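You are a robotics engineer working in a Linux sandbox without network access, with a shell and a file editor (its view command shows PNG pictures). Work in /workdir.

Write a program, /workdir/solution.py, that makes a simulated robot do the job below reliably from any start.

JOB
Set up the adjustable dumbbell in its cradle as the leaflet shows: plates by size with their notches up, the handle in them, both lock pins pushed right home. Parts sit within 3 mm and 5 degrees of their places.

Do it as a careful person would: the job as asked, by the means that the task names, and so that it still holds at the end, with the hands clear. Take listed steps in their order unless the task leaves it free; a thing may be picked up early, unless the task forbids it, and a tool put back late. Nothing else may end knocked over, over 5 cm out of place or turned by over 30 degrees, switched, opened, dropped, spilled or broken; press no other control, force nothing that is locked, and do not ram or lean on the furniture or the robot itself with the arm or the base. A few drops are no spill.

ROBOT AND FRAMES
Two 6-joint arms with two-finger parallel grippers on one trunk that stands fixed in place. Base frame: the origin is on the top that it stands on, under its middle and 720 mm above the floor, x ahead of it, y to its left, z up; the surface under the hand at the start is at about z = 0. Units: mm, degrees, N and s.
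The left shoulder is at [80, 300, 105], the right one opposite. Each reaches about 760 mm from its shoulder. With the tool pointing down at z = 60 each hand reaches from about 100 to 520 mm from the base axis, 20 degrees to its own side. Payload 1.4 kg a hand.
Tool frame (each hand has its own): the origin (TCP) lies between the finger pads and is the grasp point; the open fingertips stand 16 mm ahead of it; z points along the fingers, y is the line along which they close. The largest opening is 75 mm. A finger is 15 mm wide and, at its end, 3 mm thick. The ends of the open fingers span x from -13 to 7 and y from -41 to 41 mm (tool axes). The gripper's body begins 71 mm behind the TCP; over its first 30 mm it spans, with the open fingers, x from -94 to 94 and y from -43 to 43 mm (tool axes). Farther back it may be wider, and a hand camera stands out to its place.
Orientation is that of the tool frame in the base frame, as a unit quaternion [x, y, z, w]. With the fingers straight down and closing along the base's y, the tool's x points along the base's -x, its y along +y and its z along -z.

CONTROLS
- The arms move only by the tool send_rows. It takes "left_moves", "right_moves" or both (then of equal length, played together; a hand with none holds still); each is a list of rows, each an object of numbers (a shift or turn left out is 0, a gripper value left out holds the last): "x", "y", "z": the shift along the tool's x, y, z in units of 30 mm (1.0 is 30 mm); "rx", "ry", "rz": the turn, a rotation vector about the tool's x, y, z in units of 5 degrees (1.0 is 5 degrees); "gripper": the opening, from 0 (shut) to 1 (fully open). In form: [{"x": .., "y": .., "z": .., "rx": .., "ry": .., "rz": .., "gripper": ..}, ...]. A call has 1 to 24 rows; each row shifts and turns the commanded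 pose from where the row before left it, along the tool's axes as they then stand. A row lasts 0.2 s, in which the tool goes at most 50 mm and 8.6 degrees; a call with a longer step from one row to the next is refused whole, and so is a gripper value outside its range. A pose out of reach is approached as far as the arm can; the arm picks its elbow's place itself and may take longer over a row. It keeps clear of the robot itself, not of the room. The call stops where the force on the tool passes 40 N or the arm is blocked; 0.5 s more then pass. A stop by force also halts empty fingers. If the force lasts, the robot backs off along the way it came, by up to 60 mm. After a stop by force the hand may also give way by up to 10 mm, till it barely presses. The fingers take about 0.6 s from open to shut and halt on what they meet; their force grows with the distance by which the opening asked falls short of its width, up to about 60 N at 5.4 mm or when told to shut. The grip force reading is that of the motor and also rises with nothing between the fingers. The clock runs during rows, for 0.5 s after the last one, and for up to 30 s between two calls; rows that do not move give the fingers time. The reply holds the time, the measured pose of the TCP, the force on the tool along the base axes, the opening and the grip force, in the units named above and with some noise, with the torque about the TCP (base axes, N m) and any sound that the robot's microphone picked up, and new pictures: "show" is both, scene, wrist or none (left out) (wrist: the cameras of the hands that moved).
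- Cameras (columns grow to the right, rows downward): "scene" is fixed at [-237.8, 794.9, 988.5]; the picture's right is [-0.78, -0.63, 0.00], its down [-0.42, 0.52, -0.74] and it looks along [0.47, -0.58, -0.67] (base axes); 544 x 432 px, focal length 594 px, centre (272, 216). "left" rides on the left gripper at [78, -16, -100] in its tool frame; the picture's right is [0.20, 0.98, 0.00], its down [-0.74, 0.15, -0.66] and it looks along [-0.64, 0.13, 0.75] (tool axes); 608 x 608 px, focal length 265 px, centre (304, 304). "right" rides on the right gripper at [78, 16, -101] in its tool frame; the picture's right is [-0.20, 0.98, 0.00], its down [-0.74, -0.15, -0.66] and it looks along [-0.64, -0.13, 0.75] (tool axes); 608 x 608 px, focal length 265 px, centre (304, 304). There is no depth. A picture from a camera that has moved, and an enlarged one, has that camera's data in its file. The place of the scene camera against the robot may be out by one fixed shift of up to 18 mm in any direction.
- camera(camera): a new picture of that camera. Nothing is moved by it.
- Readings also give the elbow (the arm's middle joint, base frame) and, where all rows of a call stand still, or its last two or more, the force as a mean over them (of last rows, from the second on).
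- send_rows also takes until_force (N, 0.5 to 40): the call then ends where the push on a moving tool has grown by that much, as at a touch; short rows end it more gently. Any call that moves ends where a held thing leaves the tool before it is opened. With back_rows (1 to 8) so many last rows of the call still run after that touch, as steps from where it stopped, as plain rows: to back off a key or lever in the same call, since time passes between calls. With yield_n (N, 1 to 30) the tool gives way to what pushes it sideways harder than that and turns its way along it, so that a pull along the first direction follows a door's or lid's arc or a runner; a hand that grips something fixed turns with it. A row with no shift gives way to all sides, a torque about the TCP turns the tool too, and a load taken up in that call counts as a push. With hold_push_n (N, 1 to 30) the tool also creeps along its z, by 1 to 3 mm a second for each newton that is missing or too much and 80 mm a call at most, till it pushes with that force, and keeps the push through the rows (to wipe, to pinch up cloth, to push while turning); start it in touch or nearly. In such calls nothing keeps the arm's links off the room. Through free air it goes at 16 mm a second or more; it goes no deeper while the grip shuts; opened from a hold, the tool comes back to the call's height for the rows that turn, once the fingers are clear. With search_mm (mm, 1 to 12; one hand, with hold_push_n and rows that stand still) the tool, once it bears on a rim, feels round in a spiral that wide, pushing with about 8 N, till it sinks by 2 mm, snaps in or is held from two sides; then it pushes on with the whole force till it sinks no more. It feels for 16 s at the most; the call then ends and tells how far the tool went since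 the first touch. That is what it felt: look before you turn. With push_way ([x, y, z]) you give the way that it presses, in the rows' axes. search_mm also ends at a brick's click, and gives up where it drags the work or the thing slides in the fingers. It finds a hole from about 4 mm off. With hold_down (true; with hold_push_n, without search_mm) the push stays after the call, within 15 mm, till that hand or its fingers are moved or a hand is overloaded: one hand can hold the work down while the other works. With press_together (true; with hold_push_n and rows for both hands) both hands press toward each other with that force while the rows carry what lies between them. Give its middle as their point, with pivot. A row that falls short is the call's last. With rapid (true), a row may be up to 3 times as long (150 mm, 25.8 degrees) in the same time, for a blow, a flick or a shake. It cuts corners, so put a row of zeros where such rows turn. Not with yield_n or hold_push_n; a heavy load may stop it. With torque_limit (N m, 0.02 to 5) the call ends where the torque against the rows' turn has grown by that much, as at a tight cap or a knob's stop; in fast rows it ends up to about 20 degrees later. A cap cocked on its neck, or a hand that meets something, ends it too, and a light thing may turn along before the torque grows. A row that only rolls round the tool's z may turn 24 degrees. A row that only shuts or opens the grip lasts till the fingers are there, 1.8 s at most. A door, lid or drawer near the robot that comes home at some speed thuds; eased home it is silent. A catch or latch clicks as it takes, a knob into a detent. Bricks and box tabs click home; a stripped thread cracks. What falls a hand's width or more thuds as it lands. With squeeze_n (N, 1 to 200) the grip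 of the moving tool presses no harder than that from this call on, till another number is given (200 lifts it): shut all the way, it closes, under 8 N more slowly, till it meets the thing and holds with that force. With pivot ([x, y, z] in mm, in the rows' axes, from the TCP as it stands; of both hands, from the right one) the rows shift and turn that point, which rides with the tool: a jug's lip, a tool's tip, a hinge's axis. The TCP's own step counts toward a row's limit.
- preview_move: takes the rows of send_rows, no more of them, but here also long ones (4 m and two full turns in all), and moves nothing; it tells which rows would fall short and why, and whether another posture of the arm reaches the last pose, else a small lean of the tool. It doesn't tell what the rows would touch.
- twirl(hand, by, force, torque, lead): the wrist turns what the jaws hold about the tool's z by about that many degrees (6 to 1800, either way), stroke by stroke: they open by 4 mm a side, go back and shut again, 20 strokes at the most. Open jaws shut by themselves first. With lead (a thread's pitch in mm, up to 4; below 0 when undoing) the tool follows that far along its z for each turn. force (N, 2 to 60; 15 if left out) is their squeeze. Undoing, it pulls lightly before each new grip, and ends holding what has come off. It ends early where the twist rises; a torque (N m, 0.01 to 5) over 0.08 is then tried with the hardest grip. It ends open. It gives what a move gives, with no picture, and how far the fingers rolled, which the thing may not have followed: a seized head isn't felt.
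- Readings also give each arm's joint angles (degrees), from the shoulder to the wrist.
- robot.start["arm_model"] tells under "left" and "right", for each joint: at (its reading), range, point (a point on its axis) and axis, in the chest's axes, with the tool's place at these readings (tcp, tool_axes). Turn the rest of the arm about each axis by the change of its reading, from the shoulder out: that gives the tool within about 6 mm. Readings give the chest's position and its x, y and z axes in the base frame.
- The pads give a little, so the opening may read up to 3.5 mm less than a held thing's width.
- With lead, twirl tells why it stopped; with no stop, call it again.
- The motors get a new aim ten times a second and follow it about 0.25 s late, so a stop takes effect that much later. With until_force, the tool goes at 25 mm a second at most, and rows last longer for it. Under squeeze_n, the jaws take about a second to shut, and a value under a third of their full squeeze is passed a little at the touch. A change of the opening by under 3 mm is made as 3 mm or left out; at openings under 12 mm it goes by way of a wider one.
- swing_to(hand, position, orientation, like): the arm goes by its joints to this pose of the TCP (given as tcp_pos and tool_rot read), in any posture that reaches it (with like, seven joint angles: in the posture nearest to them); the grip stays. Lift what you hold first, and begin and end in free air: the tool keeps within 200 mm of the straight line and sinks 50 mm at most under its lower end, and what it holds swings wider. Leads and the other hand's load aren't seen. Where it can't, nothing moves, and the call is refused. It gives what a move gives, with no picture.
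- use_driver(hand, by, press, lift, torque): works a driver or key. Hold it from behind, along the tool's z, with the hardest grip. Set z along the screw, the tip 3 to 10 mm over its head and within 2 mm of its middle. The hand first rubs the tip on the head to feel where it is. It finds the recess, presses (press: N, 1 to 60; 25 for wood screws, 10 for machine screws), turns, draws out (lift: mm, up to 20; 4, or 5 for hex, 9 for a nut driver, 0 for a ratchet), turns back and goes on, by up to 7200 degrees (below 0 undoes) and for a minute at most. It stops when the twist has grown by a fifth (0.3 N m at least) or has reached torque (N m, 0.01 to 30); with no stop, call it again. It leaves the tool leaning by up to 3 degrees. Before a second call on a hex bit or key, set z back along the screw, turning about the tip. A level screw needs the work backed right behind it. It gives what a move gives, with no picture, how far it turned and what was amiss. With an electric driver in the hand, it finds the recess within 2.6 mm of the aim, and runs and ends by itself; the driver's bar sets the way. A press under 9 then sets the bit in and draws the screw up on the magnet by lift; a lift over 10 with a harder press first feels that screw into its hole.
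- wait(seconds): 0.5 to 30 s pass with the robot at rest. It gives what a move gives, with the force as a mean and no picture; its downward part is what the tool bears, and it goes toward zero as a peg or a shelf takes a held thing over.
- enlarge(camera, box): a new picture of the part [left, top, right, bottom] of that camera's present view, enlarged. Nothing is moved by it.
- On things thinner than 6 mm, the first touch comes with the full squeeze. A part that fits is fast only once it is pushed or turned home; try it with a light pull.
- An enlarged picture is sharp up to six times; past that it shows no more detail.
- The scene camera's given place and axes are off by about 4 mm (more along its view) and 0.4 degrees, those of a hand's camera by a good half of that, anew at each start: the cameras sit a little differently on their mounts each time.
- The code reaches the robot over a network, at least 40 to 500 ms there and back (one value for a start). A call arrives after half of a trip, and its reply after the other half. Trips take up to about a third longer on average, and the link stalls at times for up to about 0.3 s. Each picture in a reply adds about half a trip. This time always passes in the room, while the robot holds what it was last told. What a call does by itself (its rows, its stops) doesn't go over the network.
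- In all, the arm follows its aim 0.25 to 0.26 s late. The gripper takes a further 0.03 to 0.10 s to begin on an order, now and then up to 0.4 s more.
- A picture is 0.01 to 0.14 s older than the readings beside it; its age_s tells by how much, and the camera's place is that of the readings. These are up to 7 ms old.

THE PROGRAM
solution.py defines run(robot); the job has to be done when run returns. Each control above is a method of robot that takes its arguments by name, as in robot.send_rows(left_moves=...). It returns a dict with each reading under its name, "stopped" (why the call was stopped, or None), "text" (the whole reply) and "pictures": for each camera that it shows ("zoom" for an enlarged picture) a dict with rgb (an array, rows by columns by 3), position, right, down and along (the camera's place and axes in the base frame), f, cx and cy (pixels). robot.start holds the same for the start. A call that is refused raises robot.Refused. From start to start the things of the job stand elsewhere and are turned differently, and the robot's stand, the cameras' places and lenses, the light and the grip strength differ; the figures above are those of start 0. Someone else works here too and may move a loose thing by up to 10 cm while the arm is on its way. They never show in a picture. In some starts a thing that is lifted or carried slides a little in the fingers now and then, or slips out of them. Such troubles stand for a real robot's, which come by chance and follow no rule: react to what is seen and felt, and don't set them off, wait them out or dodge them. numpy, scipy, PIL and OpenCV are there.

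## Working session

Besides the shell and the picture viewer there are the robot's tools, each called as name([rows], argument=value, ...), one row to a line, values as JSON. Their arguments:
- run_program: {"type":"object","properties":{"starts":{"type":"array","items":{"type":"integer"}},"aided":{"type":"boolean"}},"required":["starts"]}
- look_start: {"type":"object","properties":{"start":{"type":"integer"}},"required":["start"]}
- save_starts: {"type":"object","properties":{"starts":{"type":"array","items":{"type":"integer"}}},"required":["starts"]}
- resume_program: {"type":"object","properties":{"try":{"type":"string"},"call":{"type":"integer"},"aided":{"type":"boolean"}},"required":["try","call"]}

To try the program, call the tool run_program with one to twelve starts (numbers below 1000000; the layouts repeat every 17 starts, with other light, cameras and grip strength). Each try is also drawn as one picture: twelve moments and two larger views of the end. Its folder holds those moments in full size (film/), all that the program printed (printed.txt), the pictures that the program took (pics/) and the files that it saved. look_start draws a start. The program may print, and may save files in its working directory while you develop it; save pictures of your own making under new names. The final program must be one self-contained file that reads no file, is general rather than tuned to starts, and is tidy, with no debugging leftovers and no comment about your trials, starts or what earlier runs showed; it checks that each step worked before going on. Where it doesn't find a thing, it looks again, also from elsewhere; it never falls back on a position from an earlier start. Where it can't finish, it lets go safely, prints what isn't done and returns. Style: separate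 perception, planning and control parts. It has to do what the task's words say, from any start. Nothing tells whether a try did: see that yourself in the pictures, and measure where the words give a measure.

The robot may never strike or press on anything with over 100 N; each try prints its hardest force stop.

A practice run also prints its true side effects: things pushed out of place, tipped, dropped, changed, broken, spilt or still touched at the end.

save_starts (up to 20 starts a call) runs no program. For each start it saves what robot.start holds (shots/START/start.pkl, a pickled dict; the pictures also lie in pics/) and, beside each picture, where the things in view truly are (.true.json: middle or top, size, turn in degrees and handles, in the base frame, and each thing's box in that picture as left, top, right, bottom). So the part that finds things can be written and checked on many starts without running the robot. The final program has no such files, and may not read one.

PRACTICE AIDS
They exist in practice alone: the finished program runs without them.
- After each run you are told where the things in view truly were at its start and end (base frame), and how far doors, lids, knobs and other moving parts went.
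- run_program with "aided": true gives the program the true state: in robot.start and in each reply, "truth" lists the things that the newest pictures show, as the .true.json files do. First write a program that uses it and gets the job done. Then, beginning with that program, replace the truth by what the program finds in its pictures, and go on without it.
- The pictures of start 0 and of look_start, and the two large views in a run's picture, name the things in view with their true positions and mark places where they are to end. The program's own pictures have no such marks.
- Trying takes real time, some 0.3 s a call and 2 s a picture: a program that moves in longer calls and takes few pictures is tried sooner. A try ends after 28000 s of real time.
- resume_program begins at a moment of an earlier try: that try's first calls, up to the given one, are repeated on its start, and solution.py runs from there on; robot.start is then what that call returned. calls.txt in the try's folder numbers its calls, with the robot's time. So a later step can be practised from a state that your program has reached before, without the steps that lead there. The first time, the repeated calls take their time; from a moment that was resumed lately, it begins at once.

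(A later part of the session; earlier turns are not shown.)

View /tmp/a.png

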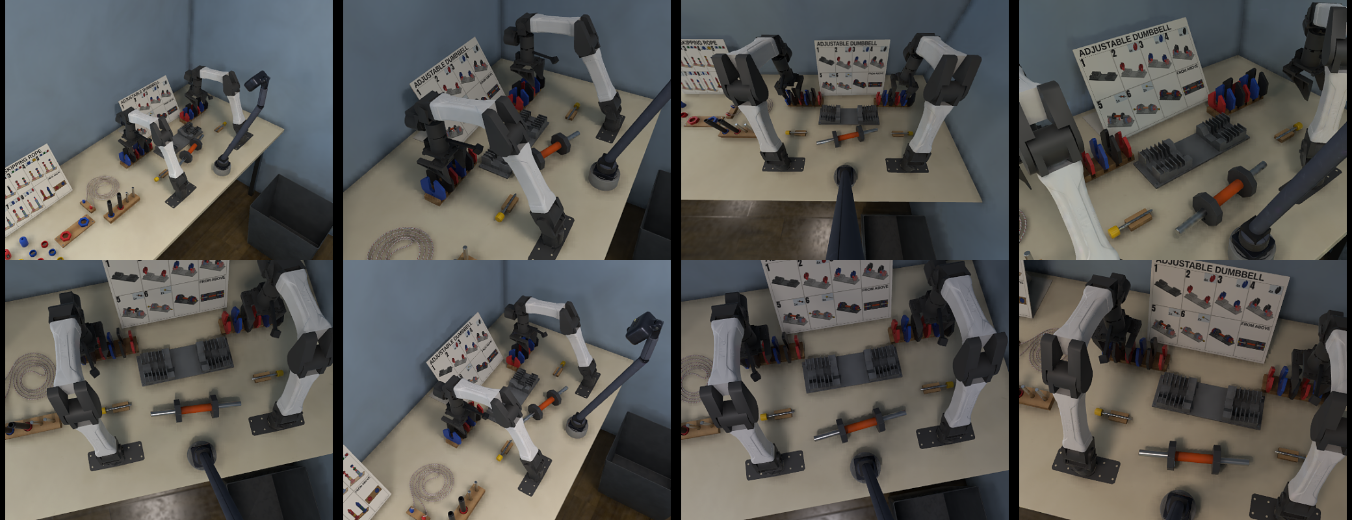

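```bash
cd /workdir/dev; wc -l src/*.py; cat src/a_base.py
```

```text
   94 src/a_base.py
  231 src/b_shapes.py
  236 src/c_vision.py
  269 src/d_finding.py
  289 src/e_control.py
  349 src/f_workplace.py
  519 src/g_steps.py
 1987 total
"""Sets up the adjustable dumbbell in its cradle: plates by size, the handle, both lock pins.

The file has four parts: the shapes of the things, perception (fitting those shapes to the
hand cameras' pictures), control (arms with soft, rubbing joints) and planning (the job's steps).
Lengths are in mm, angles in degrees, and a pose is a 4x4 matrix.
"""
from collections import namedtuple
from contextlib import suppress
from functools import cached_property
from itertools import product

import cv2
import numpy as np
from scipy.optimize import lsq_linear
from scipy.spatial import ConvexHull
from scipy.spatial.transform import Rotation

RAD = np.pi / 180


def pose(p=(0, 0, 0), R=None):
    T = np.eye(4)
    T[:3, 3] = p
    if R is not None:
        T[:3, :3] = R
    return T


def turn(x=0.0, y=0.0, z=0.0):
    """The pose that only turns, by a rotation vector."""
    return pose(R=Rotation.from_rotvec([x, y, z], degrees=True).as_matrix())


def shift(x=0.0, y=0.0, z=0.0):
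    return pose((x, y, z))


def inv(T):
    return pose(-T[:3, :3].T @ T[:3, 3], T[:3, :3].T)


def apply(T, points):
    """The points as moved by the pose T, or by each of a stack of poses."""
    moved = np.asarray(points, float) @ T[..., :3, :3].swapaxes(-1, -2)
    return moved + (T[:3, 3] if T.ndim == 2 else T[:, None, :3, 3])


def from_twist(x):
    """The pose for six numbers, a shift and a rotation vector; or a pose for each row of six."""
    x = np.asarray(x, float)
    T = np.zeros(x.shape[:-1] + (4, 4))
    T[..., :3, :3] = Rotation.from_rotvec(x[..., 3:] * RAD).as_matrix()
    T[..., :3, 3], T[..., 3, 3] = x[..., :3], 1
    return T


def to_twist(T):
    return np.r_[T[:3, 3], Rotation.from_matrix(T[:3, :3]).as_rotvec(degrees=True)]


def adjoint(T):
    """Carries a small twist from the frame T to the frame that T is given in."""
    R = T[:3, :3]
    return np.block([[R, np.cross(T[:3, 3], R.T).T * RAD], [np.zeros((3, 3)), R]])


def spread(*sigmas):
    """A twist's covariance from six standard deviations, or from one for shifts and one for turns."""
    return np.diag(np.repeat(sigmas, 6 // len(sigmas)).astype(float) ** 2)


def carried(T, cov):
    return adjoint(T) @ cov @ adjoint(T).T


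def heading(T):
    """The turn about the vertical that brings the base's y axis to the y axis of T."""
    return np.degrees(np.arctan2(-T[0, 1], T[1, 1]))


def levelled(T):
    return shift(*T[:3, 3]) @ turn(z=heading(T))


def at_height(T, z):
    return shift(z=z - T[2, 3]) @ T


def angle_between(a, b):
    return np.linalg.norm(to_twist(inv(a) @ b)[3:])


def box_corners(middle, halves):
    return middle + (np.indices((2, 2, 2)).reshape(3, -1).T * 2 - 1) * halves
```

```bash
cd /workdir/dev; cat src/g_steps.py
```

```text
# ---------------------------------------------------------------------------------------------
# Planning: the job's steps. Each one looks before it acts and checks what it has done; after a
# Trouble it is called again, and goes on from the state that things are in.
# ---------------------------------------------------------------------------------------------

PLATE_TOPS = AXIS_HEIGHT + max(PLATE_RADIUS.values())
ATTEMPTS = 12
FREE_SPOTS = [(-10, 265), (-20, 330), (-130, 160), (-40, 390)]       # by the left end; mirrored for the right


class Bearings:
    """Finds the cradle and calibrates an arm by several views of it."""

    def __init__(self, work, side):
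        self.work, self.side, self.name = work, side, f'find the cradle with the {SIDE_NAMES[side]} hand'

    def carry_out(self):
        work = self.work
        arm = work.use(self.side)
        for lookout in FIRST_LOOKOUTS:
            arm.calibration.restart(np.eye(4))
            work.travel(arm, lookout_pose(lookout, self.side), FULL_OPENING)
            if self.recognise(arm) and self.calibrate(arm):
                return
        arm.calibration.restart(np.eye(4))
        work.busy.discard(arm)
        raise Trouble('the cradle was not found')

    def recognise(self, arm):
        view = arm.look()
        for guess in likely_poses(Evidence(view, CRADLE, []), WORK_AREA[::3], 2):
            arm.calibration.restart(CRADLE.plainest(guess))
            arm.place_view(view)
            if arm.orient(view, CRADLE.shape, least=0.42):
                return True
        return False

    def calibrate(self, arm):
        good = 0
        for lookout in [((-20, 60, 115), -20, 15), ((-20, 110, 145), -80, 20), ((20, 140, 145), 15, 20)]:
            self.work.go(arm, lookout_pose(lookout, self.side))
            good += arm.orient(arm.look(), CRADLE.shape, least=0.4)
        return good >= 2

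    def put_aside(self):
        """Nothing is held yet."""


class Fitting:
    """One part's way to its place. A subclass tells how it is grasped, lifted, put in, looked at and mended."""

    def __init__(self, work, name, kind, sides, place):
        self.work, self.name, self.kind, self.sides, self.place = work, name, kind, sides, place
        self.side, self.thing = sides[0], None
        work.seats[self] = kind, place

    @property
    def arm(self):
        return self.work.arms[self.side]

    @property
    def off(self):
        """How far the thing is from its place, as a twist."""
        return to_twist(inv(self.place) @ self.thing.pose)

    def is_in(self):
        return (np.abs(self.off) < self.MENDABLE).all()

    def carry_out(self):
        work = self.work
        if work.hold and work.hold.grasp is not self.grasp:
            self.put_aside()
        if work.lost:
            work.search()
        if self.thing not in work.loose:
            self.thing = work.find(self.kind, self.sides, self.LOOKOUT)
        if not work.hold and not self.is_in():
            self.fetch()
        if work.hold:
            self.lift()
            self.put_in()
        self.check()

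    def fetch(self):
        """Takes the thing in the usual grasp; one that lies wrong for that is first put right."""
        work, thing = self.work, self.thing
        if thing.strayed or thing.missed:
            thing.strayed = True
            work.withdraw(work.arms[-self.side])
        arm = work.use(self.side)
        for _ in range(4):
            handy = thing.pose[2, 2] > 0.975 and len(thing.missed) < 3
            if not thing.strayed or handy and work.room(arm, thing, self.grasp, thing.pose) > -2:
                return work.pick(arm, thing, self.grasp)
            grasp, rest = work.plan_regrasp(arm, thing, self.other_grasps, self.rests())
            work.pick(arm, thing, grasp)
            work.set_down(rest)
        raise Trouble(f'the {self.kind.name} still lies wrong')

    def check(self):
        """Mends what is off, then counts the thing as part of the cradle."""
        work, thing = self.work, self.thing
        work.use(self.side)
        for _ in range(4):
            fit = self.inspect()
            thing.pose = fit.pose
            if fit.support < 0.25 or not self.is_in():
                work.lose(thing, 'does not show at its place')
            if (np.abs(self.off) < self.TOLERANCE).all():
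                work.loose.remove(thing)
                del work.seats[self]
                work.cradle = work.cradle.joined(self.kind.shape, self.place)
                return
            self.mend()
        raise Trouble(f'the {self.kind.name} does not sit right')

    def check_roll(self, seen):
        """Which side of a fallen thing is up shows best once it is in the hand; a wrong one has to be put right."""
        if angle_between(seen, self.thing.pose) > 20:
            self.work.hold.note(seen)
            self.put_aside()
            raise Trouble(f'the {self.kind.name} has the wrong side up')

    def put_aside(self):
        """Puts down whatever is still in the hand."""
        hold = self.work.hold
        if hold:
            self.work.withdraw(self.work.arms[-self.side])
            hold.grasp = Grasp(inv(hold.inhand), hold.grasp.width, hold.grasp.opening)
            self.work.set_down(self.work.plan_rest(hold.arm, hold.thing, [hold.grasp], self.rests())[1])

    def on_free_spots(self, height, turns):
        return [shift(x, self.side * y, height) @ T for x, y in FREE_SPOTS for T in turns]


class PlateFitting(Fitting):
    LOOKOUT = 'behind'
    TOLERANCE, MENDABLE = [3, 3, 3, 4, 3.5, 4], [9, 5, 9, 8, 22, 8]

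    def __init__(self, work, colour, end, slot):
        name = f'seat a {colour} plate in slot {slot + 1} of the {SIDE_NAMES[end]} end'
        place = shift(0, end * (FIRST_DIVIDER + SLOT_PITCH * (slot + 0.5)), AXIS_HEIGHT)
        super().__init__(work, name, PLATES[colour], [end], place)
        self.radius = radius = PLATE_RADIUS[colour]
        self.grasp = Grasp(hand_pose((-19, 0, radius - 12), 0, 20), PLATE_THICKNESS, 27, (137 - 2 * radius, 20), 0)
        # The fingers must stay above the outer neighbour, so the plate drops the last bit by itself.
        self.drop = 2 if slot == 5 else 8 if slot == SLOTS[colour][0] else 14

    @cached_property
    def other_grasps(self):
        """By the faces, anywhere round the rim; or across the ring, from the notch to one of the flats."""
        radius, grasps = self.radius, []
        for opening, pitch, yaw, angle in product((27, 19), (10, -5, 25, -20, 40), (0, 180), range(45, 360, 45)):
            place = turn(y=angle) @ hand_pose((0, 0, radius - 16), yaw, pitch)
            grasps.append(Grasp(place, PLATE_THICKNESS, opening))
        leans = (35, 20, 10, 0, 45, 55, 72, 88, -10, -20, -35)
        for flat, lean, way, face in product((90, -90, 180, 135, -135), leans, (1, -1), EITHER_WAY):
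            inner, along = (NOTCH_HALF, -0.2 * radius * np.sign(flat)) if abs(flat) == 90 else (8.5, 0)
            tip = along, (radius + inner) / 2, 7 * abs(np.sin(lean * RAD)) - 4.5
            place = face @ turn(y=flat) @ turn(x=90) @ hand_pose(tip, 90 - 90 * way, lean) @ shift(x=1.5 * (lean < 20))
            grasps.append(Grasp(place, radius - inner, radius - inner + (14 if lean < 60 else 9), shaky=flat % 90 > 0))
        plate = [(self.kind.shape, np.eye(4))]
        return [grasp for grasp in grasps if gap(finger_bodies(grasp.pose, grasp.opening), plate) > 2]

    def rests(self):
        """Best notch up; else ever nearer to that, or flat with the notch towards the robot."""
        yaws = [turn(z=yaw) @ way for yaw in (0, 25, -25) for way in EITHER_WAY]
        upright = [self.on_free_spots(self.radius, [yaw @ turn(y=roll * sign) for yaw in yaws for sign in (1, -1)])
                   for roll in (0, 45, 90, 135, 180)]
        flat = [self.on_free_spots(PLATE_THICKNESS / 2, [turn(z=yaw) @ turn(x=90) @ way for way in EITHER_WAY])
                for yaw in (-90, -135, -45, 180, 0)]
        return upright[:3] + flat + upright[3:]

    def face_view(self):
        """The plate over its end of the cradle, as the other hand sees it."""
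        other = self.work.arms[-self.side]
        self.work.park(other)
        return self.work.observe(other, box_corners((0, self.thing.pose[1, 3], 90), (110, 40, 100)))

    def sight_face(self):
        cov, others = spread(6, 0.7, 6, 0.3, 10, 0.3), self.work.around(self.thing) + self.arm.fingers
        return sight(self.face_view(), self.kind.shape, self.thing.pose, cov, others)

    def measure(self, both_hands):
        """Measures anew how the held plate lies: its face by the other hand, its edge by the holding one."""
        work, hold = self.work, self.work.hold
        face = self.sight_face() if both_hands else None
        view = work.observe(self.arm, np.r_[box_corners((0, hold.pose[1, 3], DIVIDER_TOP), (58, 30, 0)),
                                            box_corners(hold.pose[:3, 3], (40, 8, 40))])
        slack = 0.7
        if face:
            hold.note(face.pose if face.support > 0.3 else hold.pose)
            slack = 0.7 if face.support > 0.3 else 3
        cov = spread(slack, 1.5, slack, 0.2, slack, 0.2)
        fit = sight(view, self.kind.shape, hold.pose, cov, work.around(self.thing), 0.4)
        if fit.support > 0.22:
            self.arm.calibration.learn_pad_plane(apply(inv(view.pose), fit.pose[:3, 3]))
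        hold.note(fit.pose if fit.support > 0.22 else hold.pose)

    def bring(self, height, aside, both_hands=False, **options):
        """Aims the plate at a pose over its place; returns by how much it misses that."""
        self.work.carry(shift(0, aside, height) @ self.place, **options)
        self.measure(both_hands)
        return self.off - [0, aside, height, 0, 0, 0]

    @property
    def carrying_height(self):
        return PLATE_TOPS + 10 + 1.05 * self.radius

    def lift(self):
        here = self.thing.pose
        self.work.carry(shift(z=25) @ here, at_height(levelled(here), self.carrying_height), pace=20)

    def put_in(self):
        work, place, arm = self.work, self.place, self.arm
        hover = DIVIDER_TOP + self.radius - AXIS_HEIGHT + 8
        work.carry(at_height(shift(y=-4 * self.side) @ place, self.carrying_height) @ turn(y=-12))
        work.carry(shift(0, -4 * self.side, hover + 14) @ place, pace=15)
        self.measure(both_hands=True)
        if self.thing.strayed:
            rolls, others = self.thing.pose @ EIGHT_ROLLS, work.around(self.thing) + arm.fingers
            self.check_roll(best_shown([self.face_view()], self.kind.shape, rolls, others, doubt=0.065))
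        for aside in (0, 0, 2, -2, 4, -4):
            for k in range(4):
                off = self.bring(hover - 2 * k, aside, pace=6)
                if abs(off[0]) < 2.5 and abs(off[1]) < 0.7:
                    break
            if self.bring(self.drop, aside, both_hands=True, pace=5, free=False)[2] < 4.5:
                break
            work.carry(shift(0, aside, hover + 8) @ place, pace=8)
        else:
            raise Trouble(f'the {self.kind.name} does not go into its slot')
        work.release(16)
        self.thing.pose, self.thing.strayed = place, False
        work.go(arm, at_height(arm.tool, 150), pace=15)

    def inspect(self):
        return self.sight_face()

    def mend(self):
        """Rolls a plate that hangs askew in its seat back, with the shut fingertips in its notch."""
        work, arm = self.work, self.arm
        x, _, z = apply(self.thing.pose, [0, 0, self.radius - 9])

        def tip(x, height):
            return hand_pose((x, self.place[1, 3], z + height), 0, 15)
        work.travel(arm, tip(x, 30), 0)
        for height in (14, 0):
            work.observe(arm)
            work.go(arm, tip(x, height), pace=5, free=height > 0)
        work.go(arm, tip(-3.5 * np.sign(x), 0), pace=3, free=False)
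        work.go(arm, tip(0, 0), tip(0, 40), pace=6)


class HandleFitting(Fitting):
    LOOKOUT = 'middle'
    TOLERANCE, MENDABLE = [3, 3, 3.5, 3, 4, 3], [5, 5, 5, 4, 6, 4]
    CARRYING_HEIGHT = PLATE_TOPS + COLLAR_RADIUS + 15

    def __init__(self, work):
        super().__init__(work, 'lay the handle in the plates', HANDLE, [RIGHT, LEFT], shift(z=AXIS_HEIGHT))
        self.other_grasps = [Grasp(hand_pose((0, 0, 0), yaw, 8, tilt) @ shift(z=FINGERTIP - 3), 28, 50)
                             for tilt in range(0, 360, 15) for yaw in (90, -90)]
        self.grasp, self.seen = None, None

    def rests(self):
        """Before the cradle; best with its holes down, else ever nearer to that."""
        return [[shift(x, 0, COLLAR_RADIUS) @ way @ turn(y=sign * roll)
                 for x in (-140, -170) for way in EITHER_WAY for sign in (1, -1)] for roll in range(0, 181, 45)]

    def fetch(self):
        self.side = LEFT if (inv(self.work.arms[RIGHT].calibration.base) @ self.thing.pose)[1, 3] > 70 else RIGHT
        self.grasp = Grasp(hand_pose((0, 0, 0), -90 * self.side, 8, 16) @ shift(z=FINGERTIP - 3), 28, 60, (100, 50), 0)
        super().fetch()

    def lift(self):
        self.work.carry(at_height(levelled(self.thing.pose), self.CARRYING_HEIGHT), pace=12)

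    def measure(self):
        """Along its axis the holding hand sees the handle better, across it the other hand does."""
        work, thing = self.work, self.thing
        work.look_at_held(spread(1, 1, 1, 3, 1, 1))
        view = work.observe(work.arms[-self.side])
        cov = spread(2, 2, 1.5, 0.7, 1, 0.7)
        fit = sight(view, HANDLE.shape, thing.pose, cov, work.around(thing) + self.arm.fingers, 0.45)
        self.seen = to_twist(inv(self.place) @ fit.pose) if fit.support > 0.28 else self.off
        self.seen[1] += 0.7 * (self.off[1] - self.seen[1])
        return view

    def bring(self, height, aside=0.0, **options):
        """Moves the handle by as much as it was last seen to be off; returns whether it got down that far."""
        correction = shift(0, aside, height) @ self.place @ inv(self.place @ from_twist(self.seen))
        self.work.go(self.arm, correction @ self.arm.tool, **options)
        self.measure()
        return self.seen[2] < height + 4.5

    def steer(self, height, across, along, aside=0.0):
        for k in (3, 2, 1, 0):
            if not self.bring(height + k, aside, pace=6) and self.seen[2] > height + 10:
                return False
            if abs(self.seen[0]) + abs(self.seen[5]) * RAD * 160 < across and abs(self.seen[1] - aside) < along:
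                break
        return True

    def put_in(self):
        work, arm = self.work, self.arm
        work.look_at_held(spread(2, 2, 2, 3, 3, 2))
        work.travel(work.arms[-self.side], hand_pose((0, -self.side * 235, 215), 90 * self.side, 35, 18), FULL_OPENING)
        work.carry(at_height(self.place, self.CARRYING_HEIGHT), pace=15)
        self.check_roll(roll_by_hole(self.measure(), self.place @ from_twist(self.seen)))
        if not (self.steer(98, 4, 1.2) and self.steer(78, 4, 2) and self.steer(64, 1.8, 2)):
            raise Trouble('the handle does not pass the plates')
        for aside in (0, 0, 0, 1, -1, 2, -2):
            if not self.steer(28, 3, 0.7, aside):
                raise Trouble('the handle does not go into the notches')
            if self.bring(10, aside, pace=5, free=False):
                break
        else:
            raise Trouble('the handle does not go down between the dividers')
        self.bring(-4, pace=5, free=False)
        if self.seen[2] > 4:
            raise Trouble('the handle does not go down into its seats')
        work.release(45)
        self.thing.pose, self.thing.strayed = self.place, False
        work.go(arm, shift(z=100) @ arm.tool, pace=15)

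    def inspect(self):
        view = self.work.observe(self.arm)
        return sight(view, HANDLE.shape, self.place, spread(2, 1, 3, 1, 3, 1), self.work.around(self.thing))

    def mend(self):
        self.fetch()
        self.lift()
        self.put_in()


class PinFitting(Fitting):
    LOOKOUT = 'before'
    TOLERANCE, MENDABLE = [3, 2.2, 3, 5, 180, 5], [6, PIN_LENGTH + 20, 6, 8, 180, 8]
    GRIP_POINT, PUSH = 15.5, 14.0

    def __init__(self, work, end):
        face = FIRST_DIVIDER + SLOT_PITCH * 5.5 + PLATE_THICKNESS / 2
        super().__init__(work, f'push the {SIDE_NAMES[end]} lock pin home', PIN, [end],
                         turn(z=90 - 90 * end) @ shift(0, face, AXIS_HEIGHT - HOLE_DROP))
        self.bare_spot = self.place @ shift(-70 * end, PIN_LENGTH + 76, 8)
        tool = hand_pose((0, self.GRIP_POINT, 0), 90, -34) @ shift(z=5)
        self.grasp = Grasp(tool, 2 * KNOB_RADIUS, 50, (90, 45, 15), 0)
        by_knob = [Grasp(hand_pose((0, 11, -6), yaw, pitch), 2 * KNOB_RADIUS, 45)
                   for pitch in (10, -15, 30) for yaw in (90, -90)]
        by_shaft = [Grasp(turn(y=roll) @ hand_pose((0, -60, -5), 90 * way, 30 * way), 8, 35)     # for one on its end
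                    for roll in range(0, 360, 30) for way in (1, -1)]
        self.other_grasps = by_knob + by_shaft

    def rests(self):
        yaws = [turn(z=90 - 90 * self.side + yaw) for yaw in (0, 25, -25, 90, -90, 135, -135)]
        spots = [shift(x, self.side * y, KNOB_RADIUS) for x, y in ((-10, 330), (-180, 300))]
        return [[spot @ yaw @ turn(y=roll) for spot in spots for yaw in group for roll in rolls]
                for rolls in ([0], range(30, 360, 30)) for group in (yaws[:3], yaws[3:])]

    def carry_out(self):
        """A pin that got lost in its hole is looked for there first."""
        if self.thing in self.work.lost and self.is_in():
            self.face_hole()
            fit = self.inspect()
            if fit.support > 0.35:
                self.work.regain(self.thing, fit.pose)
        super().carry_out()

    def face_hole(self):
        self.work.travel(self.work.use(self.side), self.place @ shift(0, PIN_LENGTH + 25, 12) @ self.grasp.pose, 50)

    def draw_out(self):
        if self.work.hold and self.is_in():
            self.work.carry(self.place @ shift(y=PIN_LENGTH + 25), pace=6, free=False)

    def put_aside(self):
        self.draw_out()
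        super().put_aside()

    def lift(self):
        self.draw_out()
        self.work.carry(at_height(levelled(self.thing.pose), max(60, self.thing.pose[2, 3] + 15)), pace=10)

    @property
    def tip(self):
        """Where the pin's tip is from the mouth of its hole."""
        return apply(inv(self.place) @ self.thing.pose, [0, -PIN_LENGTH, 0])

    def observe(self):
        """The cradle's ends may lie in shadow, so the picture is read warily."""
        return self.work.observe(self.arm, wary=True)

    def measure(self):
        """Takes the pin over the bare bench, where its outline shows well, and measures how it is held."""
        hold = self.work.hold
        self.work.carry(self.bare_spot, pace=15)
        fit = sight_held_pin(self.arm.look(), hold.pose, self.GRIP_POINT)
        hold.note(fit.pose if fit.support > 0.25 else hold.pose)
        if abs((self.grasp.pose @ hold.inhand)[2, 1]) > np.sin(8 * RAD):
            self.put_aside()
            raise Trouble('the pin has turned in the fingers')

    def sight_hole(self, view, hole):
        """Where the hole shows in the plate's face, from where it should be; the given place if it doesn't show."""
        plate = (PLATES['red'].blocks, self.place @ shift(0, -PLATE_THICKNESS / 2, HOLE_DROP))
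        fit = sight(view, HOLE, self.place, spread(2, 0.05, 2, 0.05, 0.05, 0.05), [plate, (PIN.shape, self.thing.pose)])
        return (inv(self.place) @ fit.pose)[:3, 3] if fit.support > 0.45 and fit.count > 30 else hole

    def lead_tip(self, *tips, **options):
        """Takes the tip through these points, given from the mouth of the hole."""
        self.work.carry(*[self.place @ shift(x, y + PIN_LENGTH, z) for x, y, z in tips], **options)

    def bring(self, *tips, **options):
        self.lead_tip(*tips, **options)
        return self.observe()

    def enter(self):
        """Puts the tip into the hole and returns the hole's place.

        One camera can't tell well how far off the tip is, so it comes along the line of sight, where that
        doesn't matter. Each try has the same run-up, so that the joints' friction and play work alike in all.
        """
        hole, allowance = np.zeros(3), np.array([0, 0, 1.1])       # coming from above, the tip tends to end low
        for _ in range(4):
            self.measure()
            self.bring((0, 15, 22), pace=12)
            view = self.bring((0, 12, 0), pace=6)
            hole = self.sight_hole(view, hole)
            line = (inv(self.place) @ view.pose)[:3, 3] - self.tip
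            line /= line[1]
            for _ in range(6):
                self.lead_tip(hole + 20 * line, pace=8, free=False)
                hole = self.sight_hole(self.bring(hole + 6 * line, pace=4), hole)
                if np.linalg.norm(self.tip - hole - self.tip[1] * line) < 1.3:
                    break
            self.bring(hole + allowance, hole + allowance - [0, 10, 0], pace=3, free=False)
            if self.tip[1] < -6:
                return hole
            allowance -= np.clip(0.4 * (self.tip - hole), -1.2, 1.2) * [1, 0, 1]
            self.bring(hole + [0, 20, 0], pace=8)
        raise Trouble('the pin does not find its hole')

    def put_in(self):
        work, arm = self.work, self.arm
        work.cradle = work.cradle.joined(HOLE, self.place)
        if self.thing.strayed:
            work.travel(arm, shift(z=20) @ self.bare_spot @ inv(work.hold.inhand))
        hole = self.enter()
        for depth in (40, 70, PIN_LENGTH - 2):
            self.bring(hole - [0, depth, 0], pace=5, free=False)
            if self.tip[1] > 22 - depth:
                raise Trouble('the pin sticks in its hole')
        work.release(50)
        self.thing.strayed = False
        self.back_off()
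        self.mend()

    def back_off(self):
        tool = self.arm.tool
        self.work.go(self.arm, shift(y=self.side * 20) @ tool, shift(0, self.side * 45, 12) @ tool, pace=6)

    def inspect(self):
        if self.arm.tool[2, 3] > 100:
            self.face_hole()
        view, others, cov = self.observe(), self.work.around(self.thing), spread(0.7, 4, 0.7, 0.5, 0.1, 0.5)
        fit = sight(view, PIN.shape, self.place, cov, others)
        if fit.support < 0.3:
            fits = [sight(view, PIN.shape, self.place @ shift(y=out), cov, others, 0) for out in range(6, 96, 6)]
            fit = max(fit, *fits, key=lambda fit: fit.support)
        too_deep = max(0, -(inv(self.place) @ fit.pose)[1, 3])       # the knob can't pass the plate
        return fit._replace(pose=fit.pose @ shift(y=too_deep))

    def mend(self):
        """Pushes the pin right home, with the shut fingertips on its knob."""
        work, arm = self.work, self.arm

        def tip(gap):
            return self.place @ hand_pose((0, KNOB_LENGTH + 6 + gap, -4), 90, -34)
        arm.grip(0)
        work.go(arm, tip(self.off[1] + 12), pace=8)
        self.observe()
        work.go(arm, tip(0), pace=4, free=False)
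        arm.bear((0, 0, FINGERTIP), (0, self.side * self.PUSH, 0))
        try:
            work.go(arm, tip(0), pace=4, free=False)
        finally:
            arm.bear()
        self.thing.pose = self.place
        self.back_off()


def job_steps(work):
    """The leaflet's steps, in their order."""
    bearings = [Bearings(work, side) for side in SIDE_NAMES]
    plates = [PlateFitting(work, colour, end, slot)
              for colour in PLATES for end in SIDE_NAMES for slot in SLOTS[colour]]
    return [*bearings, *plates, HandleFitting(work), *[PinFitting(work, end) for end in SIDE_NAMES]]


def attempt(robot, action):
    for _ in range(ATTEMPTS):
        try:
            action()
            return True
        except (Trouble, robot.Refused) as trouble:
            print(f'Trouble: {trouble}.')
    return False


def run(robot):
    work = Workplace(robot)
    steps = job_steps(work)
    while steps and attempt(robot, steps[0].carry_out):
        steps.pop(0)
    if steps:
        attempt(robot, steps[0].put_aside)
    attempt(robot, work.clear_hands)
    print('Not done: ' + '; '.join(step.name for step in steps) + '.' if steps else 'The dumbbell is set up.')
```

```bash
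cd /workdir/dev; cat src/f_workplace.py
```

```text
# ---------------------------------------------------------------------------------------------
# Planning: what is known of the things, and the skills that all steps share.
# ---------------------------------------------------------------------------------------------

TRAVEL_HEIGHT = 142.0            # of the lowest part of a hand and its load, clear of all plates
WORK_AREA = np.mgrid[60:540:4, -520:521:4].reshape(2, -1).T.astype(float)     # in the base frame
# Where a hand looks from, as (fingertips, yaw, pitch) for the left hand; the right one mirrors them.
FIRST_LOOKOUTS = [((345, 110, 150), 0, 15), ((345, 210, 150), 0, 15), ((270, 110, 150), 0, 15),
                  ((420, 150, 150), 0, 22), ((345, 330, 150), 0, 15), ((190, 200, 150), 0, 15)]      # base frame
LOOKOUTS = dict(behind=((90, 275, 165), 0, 22), far_behind=((100, 370, 165), 10, 25), beside=((10, 260, 160), 0, 15),
                before=((-100, 270, 150), 0, 12), middle=((-130, 70, 150), -60, 12), near=((-190, 150, 150), -30, 15),
                over=((60, 70, 175), -20, 25), across=((-70, 300, 155), -70, 15), outside=((-90, 380, 160), 10, 15))
SEARCH_LOOKOUTS = [((-20, 0, 165), 0, 22), ((0, 50, 165), -45, 24), ((0, -50, 165), 45, 24),       # round a place
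                   ((55, 0, 175), 0, 22), ((-110, 0, 160), 0, 18), ((0, 150, 165), -20, 22), ((0, -150, 165), 20, 22)]


class Trouble(Exception):
    """A step did not go as meant."""


def hand_pose(tip, yaw=0.0, pitch=0.0, tilt=0.0):
    """The tool's pose by its fingertips. Pitch points them away from the camera, tilt away from the robot."""
    down = pose(R=np.diag([-1.0, 1.0, -1.0]))
    return shift(*tip) @ turn(y=-tilt) @ turn(z=yaw) @ turn(y=-pitch) @ down @ shift(z=-FINGERTIP)


def lookout_pose(lookout, side):
    (x, y, z), yaw, pitch = lookout
    return hand_pose((x, side * y, z), side * yaw, pitch)


class Thing:
    def __init__(self, kind, place):
        self.kind, self.pose = kind, place
        self.strayed = False         # it has fallen or been moved, and may lie in any way
        self.missed = []             # the grasps that have failed on it


class Grasp:
    """The tool's pose on a thing. The hand stops to look at these heights over a place this far back from it."""

    def __init__(self, place, width, opening, heights=(70, 0), back=30, shaky=False):
        self.pose, self.width, self.opening, self.heights, self.back = place, width, opening, heights, back
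        self.shaky = shaky               # a pad has little to bear on, so it is a last resort

    def tool(self, place, height=None):
        """The tool's pose on a thing at this place, or at a height on the way there."""
        return place @ self.pose if height is None else shift(z=height) @ place @ self.pose @ shift(z=-self.back)


class Hold:
    """A thing in a hand, and its pose in the tool's frame."""

    def __init__(self, arm, thing, grasp):
        self.arm, self.thing, self.grasp = arm, thing, grasp
        self.note(thing.pose)

    @property
    def pose(self):
        return self.arm.tool @ self.inhand

    def note(self, place):
        """Takes over a measured pose; a plate held by its faces always lies flat between the pads."""
        self.inhand = inv(self.arm.tool) @ place
        if self.grasp.width == PLATE_THICKNESS:
            y, z = np.sign(self.inhand[:3, 1]) * [0, 1, 0], self.inhand[:3, 2] * [1, 0, 1]
            z /= np.linalg.norm(z)
            self.inhand = pose(self.inhand[:3, 3] * [1, 0, 1], np.c_[np.cross(y, z), y, z])
        self.thing.pose = self.pose


class Workplace:
    def __init__(self, robot):
        self.arms = {sign: Arm(robot, sign) for sign in SIDE_NAMES}
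        self.cradle = CRADLE.shape       # with all that has been put into it
        self.loose, self.lost, self.holders = [], [], []
        self.seats = {}                  # for each step still to do, the kind and the pose of what it puts in
        self.hold = None
        self.busy = set()                # the arms that may be in the other one's way

    # Moving

    def held_by(self, arm):
        return self.hold if self.hold and self.hold.arm is arm else None

    def go(self, arm, *stops, **options):
        stopped = None if arm.move(*stops, **options) else arm.stopped
        if self.held_by(arm):
            self.hold.thing.pose = self.hold.pose
            self.check_grip()
        if stopped:
            raise Trouble(f'the {arm.side} arm did not get there ({stopped})')

    def carry(self, *places, **options):
        """Takes the held thing through these poses."""
        self.go(self.hold.arm, *[place @ inv(self.hold.inhand) for place in places], **options)

    def aloft(self, arm, tool):
        """This pose of the tool, raised if need be till the hand and its load pass over everything."""
        hold = self.held_by(arm)
        bodies = [(PALM, tool), *finger_bodies(tool, arm.width)]
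        bodies += [(hold.thing.kind.shape, tool @ hold.inhand)] if hold else []
        return shift(z=max(0, TRAVEL_HEIGHT - lowest(bodies))) @ tool

    def travel(self, arm, goal, opening=None):
        """Takes a hand up, across and down to the goal."""
        self.busy.add(arm)
        stops = [self.aloft(arm, T) for T in arm.way(self.aloft(arm, arm.tool), self.aloft(arm, goal))]
        pace = 18 if self.held_by(arm) else 30
        if stops[0][2, 3] > arm.tool[2, 3] + 25:
            self.go(arm, stops.pop(0), pace=pace * 2 / 3)
        self.go(arm, *stops, goal, pace=pace, opening=None if self.held_by(arm) else opening)

    def park(self, arm):
        """Takes a hand up out of the way, to where it overlooks the cradle's other end."""
        post = hand_pose((-20, arm.sign * 170, 230), -60 * arm.sign, 55, 20)
        if np.linalg.norm((arm.tool - post)[:3, 3]) > 30:
            self.travel(arm, post, FULL_OPENING)
            self.observe(arm)
        self.busy.discard(arm)

    def withdraw(self, arm):
        """Takes a hand so far aside that the other one has room for any grasp."""
        self.travel(arm, lookout_pose(LOOKOUTS['outside'], arm.sign))
        self.busy.discard(arm)

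    def clear_hands(self):
        for arm in list(self.busy):
            self.park(arm)

    def use(self, side):
        """The arm of this side, with the other one out of its way."""
        if self.arms[-side] in self.busy:
            self.park(self.arms[-side])
        return self.arms[side]

    # Looking

    def bodies(self, but=None):
        return [(thing.kind.shape, thing.pose) for thing in self.loose if thing is not but]

    @property
    def stand(self):
        return [(ROBOT_STAND, self.arms[LEFT].calibration.base)]

    def around(self, thing=None):
        """All that may hide the thing."""
        fixtures = self.holders + self.stand if thing and thing.strayed else []
        return [(self.cradle, np.eye(4)), *self.bodies(thing), *fixtures]

    def observe(self, arm, points=None, wary=False):
        view = arm.look(points)
        view.wary = wary
        arm.orient(view, self.cradle, self.bodies() + self.arms[-arm.sign].fingers)
        return view

    def look_from(self, side, tool):
        self.travel(self.use(side), tool, FULL_OPENING)
        return self.observe(self.arms[side])

    def take_stock(self, side, view, kinds):
        """Notes the things of these kinds that stand laid out in the view and are not known yet."""
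        places = apply(self.arms[side].calibration.base, np.c_[WORK_AREA, np.zeros(len(WORK_AREA))])[:, :2]
        places = places[(np.abs(places) > [60, 178]).any(1)]
        for kind in kinds:
            for place in find_all(view, kind, places, self.around()):
                new = all(np.linalg.norm(place[:2, 3] - thing.pose[:2, 3]) > 15 for thing in self.loose)
                if new and gap([(kind.shape, place)], self.stand) > -5:
                    self.loose.append(Thing(kind, levelled(kind.plainest(place))))
                    self.holders += [(kind.holder, at_height(levelled(place), 0))] if kind.holder else []

    def find(self, kind, sides, first):
        """A thing of the kind on one of these sides; looks from the named lookout first, then from all."""
        def known():
            things = [thing for thing in self.loose
                      if thing.kind is kind and any(side * thing.pose[1, 3] > -60 for side in sides)]
            return min(things, key=lambda thing: (not thing.strayed, abs(thing.pose[1, 3])), default=None)
        for side, name in product(sides, sorted(LOOKOUTS, key=lambda name: name != first)):
            if not known():
                view = self.look_from(side, lookout_pose(LOOKOUTS[name], side))
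                self.take_stock(side, view, PLATES.values() if kind in PLATES.values() else [kind])
        if not known():
            self.lose(Thing(kind, lookout_pose(LOOKOUTS[first], sides[0])), 'was not found')
        return known()

    def lose(self, thing, why):
        """Notes that a thing has to be searched for, and gives up this go."""
        self.loose = [other for other in self.loose if other is not thing]
        self.lost.append(thing)
        thing.strayed = True
        raise Trouble(f'the {thing.kind.name} {why}')

    def regain(self, thing, place):
        thing.pose = place
        self.lost.remove(thing)
        self.loose.append(thing)

    def search(self):
        """Looks from ever more places for what has got lost, and for what that may have knocked over."""
        near = self.lost[0].pose[:3, 3]
        side = LEFT if near[1] > 0 else RIGHT
        round_it = shift(np.clip(near[0], -60, 105), side * np.clip(side * near[1], 100, 400))
        goals = [round_it @ lookout_pose(lookout, side) for lookout in SEARCH_LOOKOUTS]
        goals += [lookout_pose(lookout, side) for lookout in LOOKOUTS.values()]
        goals = [goal for goal in goals if side * goal[1, 3] > 45 and self.arms[side].reaches(goal, 3)]
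        others = [kind for kind in (HANDLE, PIN) if all(thing.kind is not kind for thing in self.lost)]
        for name in ('before', 'middle'):         # these are not to be mistaken for it, or to be overlooked later
            self.take_stock(side, self.look_from(side, lookout_pose(LOOKOUTS[name], side)), others)
        views = []
        for goal in goals:
            views.append(self.look_from(side, goal))
            if len(views) == 3:
                self.recount(views, near)
            for thing in self.lost[:] if len(views) >= 3 else []:
                seats = [seat for kind, seat in self.seats.values()
                         if kind is thing.kind and np.linalg.norm((seat - thing.pose)[:2, 3]) < 100]
                place = find_stray(views[-5:], thing.kind, thing.pose[:3, 3], self.around(thing), seats)
                if place is not None:
                    self.regain(thing, place)
            if not self.lost:
                break
        self.lost.clear()

    def recount(self, views, near):
        """Measures the things near a place anew; those that no longer show where they stood count as lost."""
        for thing in [thing for thing in self.loose if np.linalg.norm(thing.pose[:2, 3] - near[:2]) < 200]:
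            evidences = [Evidence(view, thing.kind, self.around(thing), True) for view in views]
            place = confirm_stray(evidences, thing.pose, self.around(thing))
            if place is not None and angle_between(place, thing.pose) < 10:
                thing.pose = pose(place[:3, 3], thing.pose[:3, :3])
            elif place is not None or mean_evidence(evidences, thing.pose)[0] < 0:
                with suppress(Trouble):
                    self.lose(thing, 'has been knocked')

    def follow_up(self, arm, thing, slack):
        """Looks again at a thing that the hand is coming to."""
        place = find_near(self.observe(arm), thing.kind, thing.pose, slack, self.around(thing), thing.strayed)
        if place is None or np.linalg.norm(place[:2, 3] - thing.pose[:2, 3]) > 6 * slack:
            self.lose(thing, 'is not where it was')
        if thing.strayed:
            thing.pose = settled(thing.kind.blocks, place, self.around(thing))
        elif thing.kind in PLATES.values() and abs(heading(inv(thing.pose) @ place)) < 5:
            thing.pose = pose(place[:3, 3], thing.pose[:3, :3])      # edge on, a plate's turn shows poorly
        else:
            thing.pose = levelled(place)

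    # Holding

    def pick(self, arm, thing, grasp):
        """Comes to a thing by stages, looking at each, and grips it."""
        thing.missed.append(grasp)
        self.travel(arm, grasp.tool(thing.pose, grasp.heights[0]), grasp.opening)
        self.follow_up(arm, thing, 5)
        for height in grasp.heights[1:]:
            self.go(arm, grasp.tool(thing.pose, height), pace=12)
            self.follow_up(arm, thing, 2)
        if grasp.back:
            self.go(arm, grasp.tool(thing.pose) @ shift(z=-grasp.back / 3), pace=6)
            self.follow_up(arm, thing, 2)
            self.go(arm, shift(z=-1.5) @ grasp.tool(thing.pose), pace=4, free=False)
            arm.relax()
        else:
            self.go(arm, grasp.tool(thing.pose), pace=10)
        arm.grip(0)
        if abs(arm.width - grasp.width + 1) > 3:
            arm.grip(grasp.opening)
            self.go(arm, arm.tool @ shift(z=-grasp.back), pace=8)
            self.lose(thing, 'was missed by the grip')
        thing.missed.clear()
        self.hold = Hold(arm, thing, grasp)
        arm.bear(self.hold.inhand[:3, 3], (0, 0, -thing.kind.weight))

    def check_grip(self):
        hold = self.hold
        if hold.arm.stopped:
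            hold.arm.grip(0)
        if hold.arm.width < hold.grasp.width - 5:
            self.hold = None
            hold.arm.bear()
            self.lose(hold.thing, 'slipped out of the fingers')

    def look_at_held(self, cov):
        """Measures anew how the held thing lies in the fingers."""
        hold = self.hold
        view = self.observe(hold.arm)
        fit = sight(view, hold.thing.kind.shape, hold.pose, cov, self.around(hold.thing), enough=0.42)
        hold.note(fit.pose if fit.support > 0.25 else hold.pose)

    def release(self, opening):
        """Lets go of the held thing, with no push left on it."""
        arm = self.hold.arm
        arm.bear()
        arm.relax()
        arm.grip(opening)
        self.hold = None

    def set_down(self, rest):
        """Stands or lays the held thing on the bench in this pose."""
        hold = self.hold
        arm, thing = hold.arm, hold.thing
        self.travel(arm, shift(z=45) @ rest @ inv(hold.inhand))
        for height, doubt in ((20, 3), (8, 1)):
            self.look_at_held(spread(doubt, doubt))
            self.carry(shift(z=height) @ rest, pace=8)
        self.carry(shift(z=-4) @ rest, pace=4, free=False)
        self.release(hold.grasp.opening)
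        thing.pose, thing.strayed = thing.kind.plainest(shift(*(hold.pose - rest)[:2, 3]) @ rest), True
        self.go(arm, arm.tool @ shift(z=-40), pace=6)

    # Choosing grasps

    def obstacles(self, arm, thing):
        other = self.arms[-arm.sign]
        return [(self.cradle, np.eye(4)), (LEAFLET_ROOM, np.eye(4)), (PALM, other.tool), *other.fingers,
                *self.bodies(thing), *self.holders, *self.stand]

    def room(self, arm, thing, grasp, place):
        """The least gap that the hand leaves on its way to the thing at this place; -inf if it can't get there."""
        tool = grasp.tool(place)
        way = [tool @ shift(z=-4), tool @ shift(z=-15), grasp.tool(place, 0), grasp.tool(place, 40)]
        too_low = lowest([(PALM, tool)]) < 7 or lowest(finger_bodies(way[0], grasp.opening)) < 0
        if tool[2, 2] > -0.42 or too_low or not (arm.reaches(tool) and arm.reaches(way[-1], 10)):
            return -np.inf
        obstacles = self.obstacles(arm, thing)
        return min(min(gap(finger_bodies(T, grasp.opening), obstacles), gap([(PALM, T)], obstacles) - 5) for T in way)

    def plan_rest(self, arm, thing, grasps, rests):
        """The first of these grasps that can put the thing down, in a pose from the earliest group of rests."""
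        obstacles = self.obstacles(arm, thing)
        for group in rests:
            group = [rest for rest in group if gap([(thing.kind.shape, shift(z=WIDE_GAP) @ rest)], obstacles) > 10]
            for grasp, rest in product(grasps, group):
                if self.room(arm, thing, grasp, rest) > 1:
                    return grasp, rest
        raise Trouble(f'there is no way to take the {thing.kind.name} and put it down')

    def plan_regrasp(self, arm, thing, grasps, rests):
        """Plans with the grasps that leave ample room, and with tighter ones only where there are none."""
        rooms = {grasp: min(self.room(arm, thing, grasp, thing.pose), 2 if grasp.shaky else WIDE_GAP)
                 for grasp in grasps if grasp not in thing.missed}
        rests = [[rest for rest in group if np.abs(to_twist(inv(rest) @ thing.pose)).max() > 20] for group in rests]
        for least in (6, 3, 1):
            with suppress(Trouble):
                return self.plan_rest(arm, thing, [grasp for grasp in rooms if rooms[grasp] > least], rests)
        with suppress(Trouble):       # slim fingers that brush a neighbour only shift it a little
            tight = [grasp for grasp in rooms if -8 < rooms[grasp] <= 1]
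            return self.plan_rest(arm, thing, sorted(tight, key=rooms.get, reverse=True), rests)
        thing.missed.clear()
        self.lose(thing, 'lies where the hand has no room')
```

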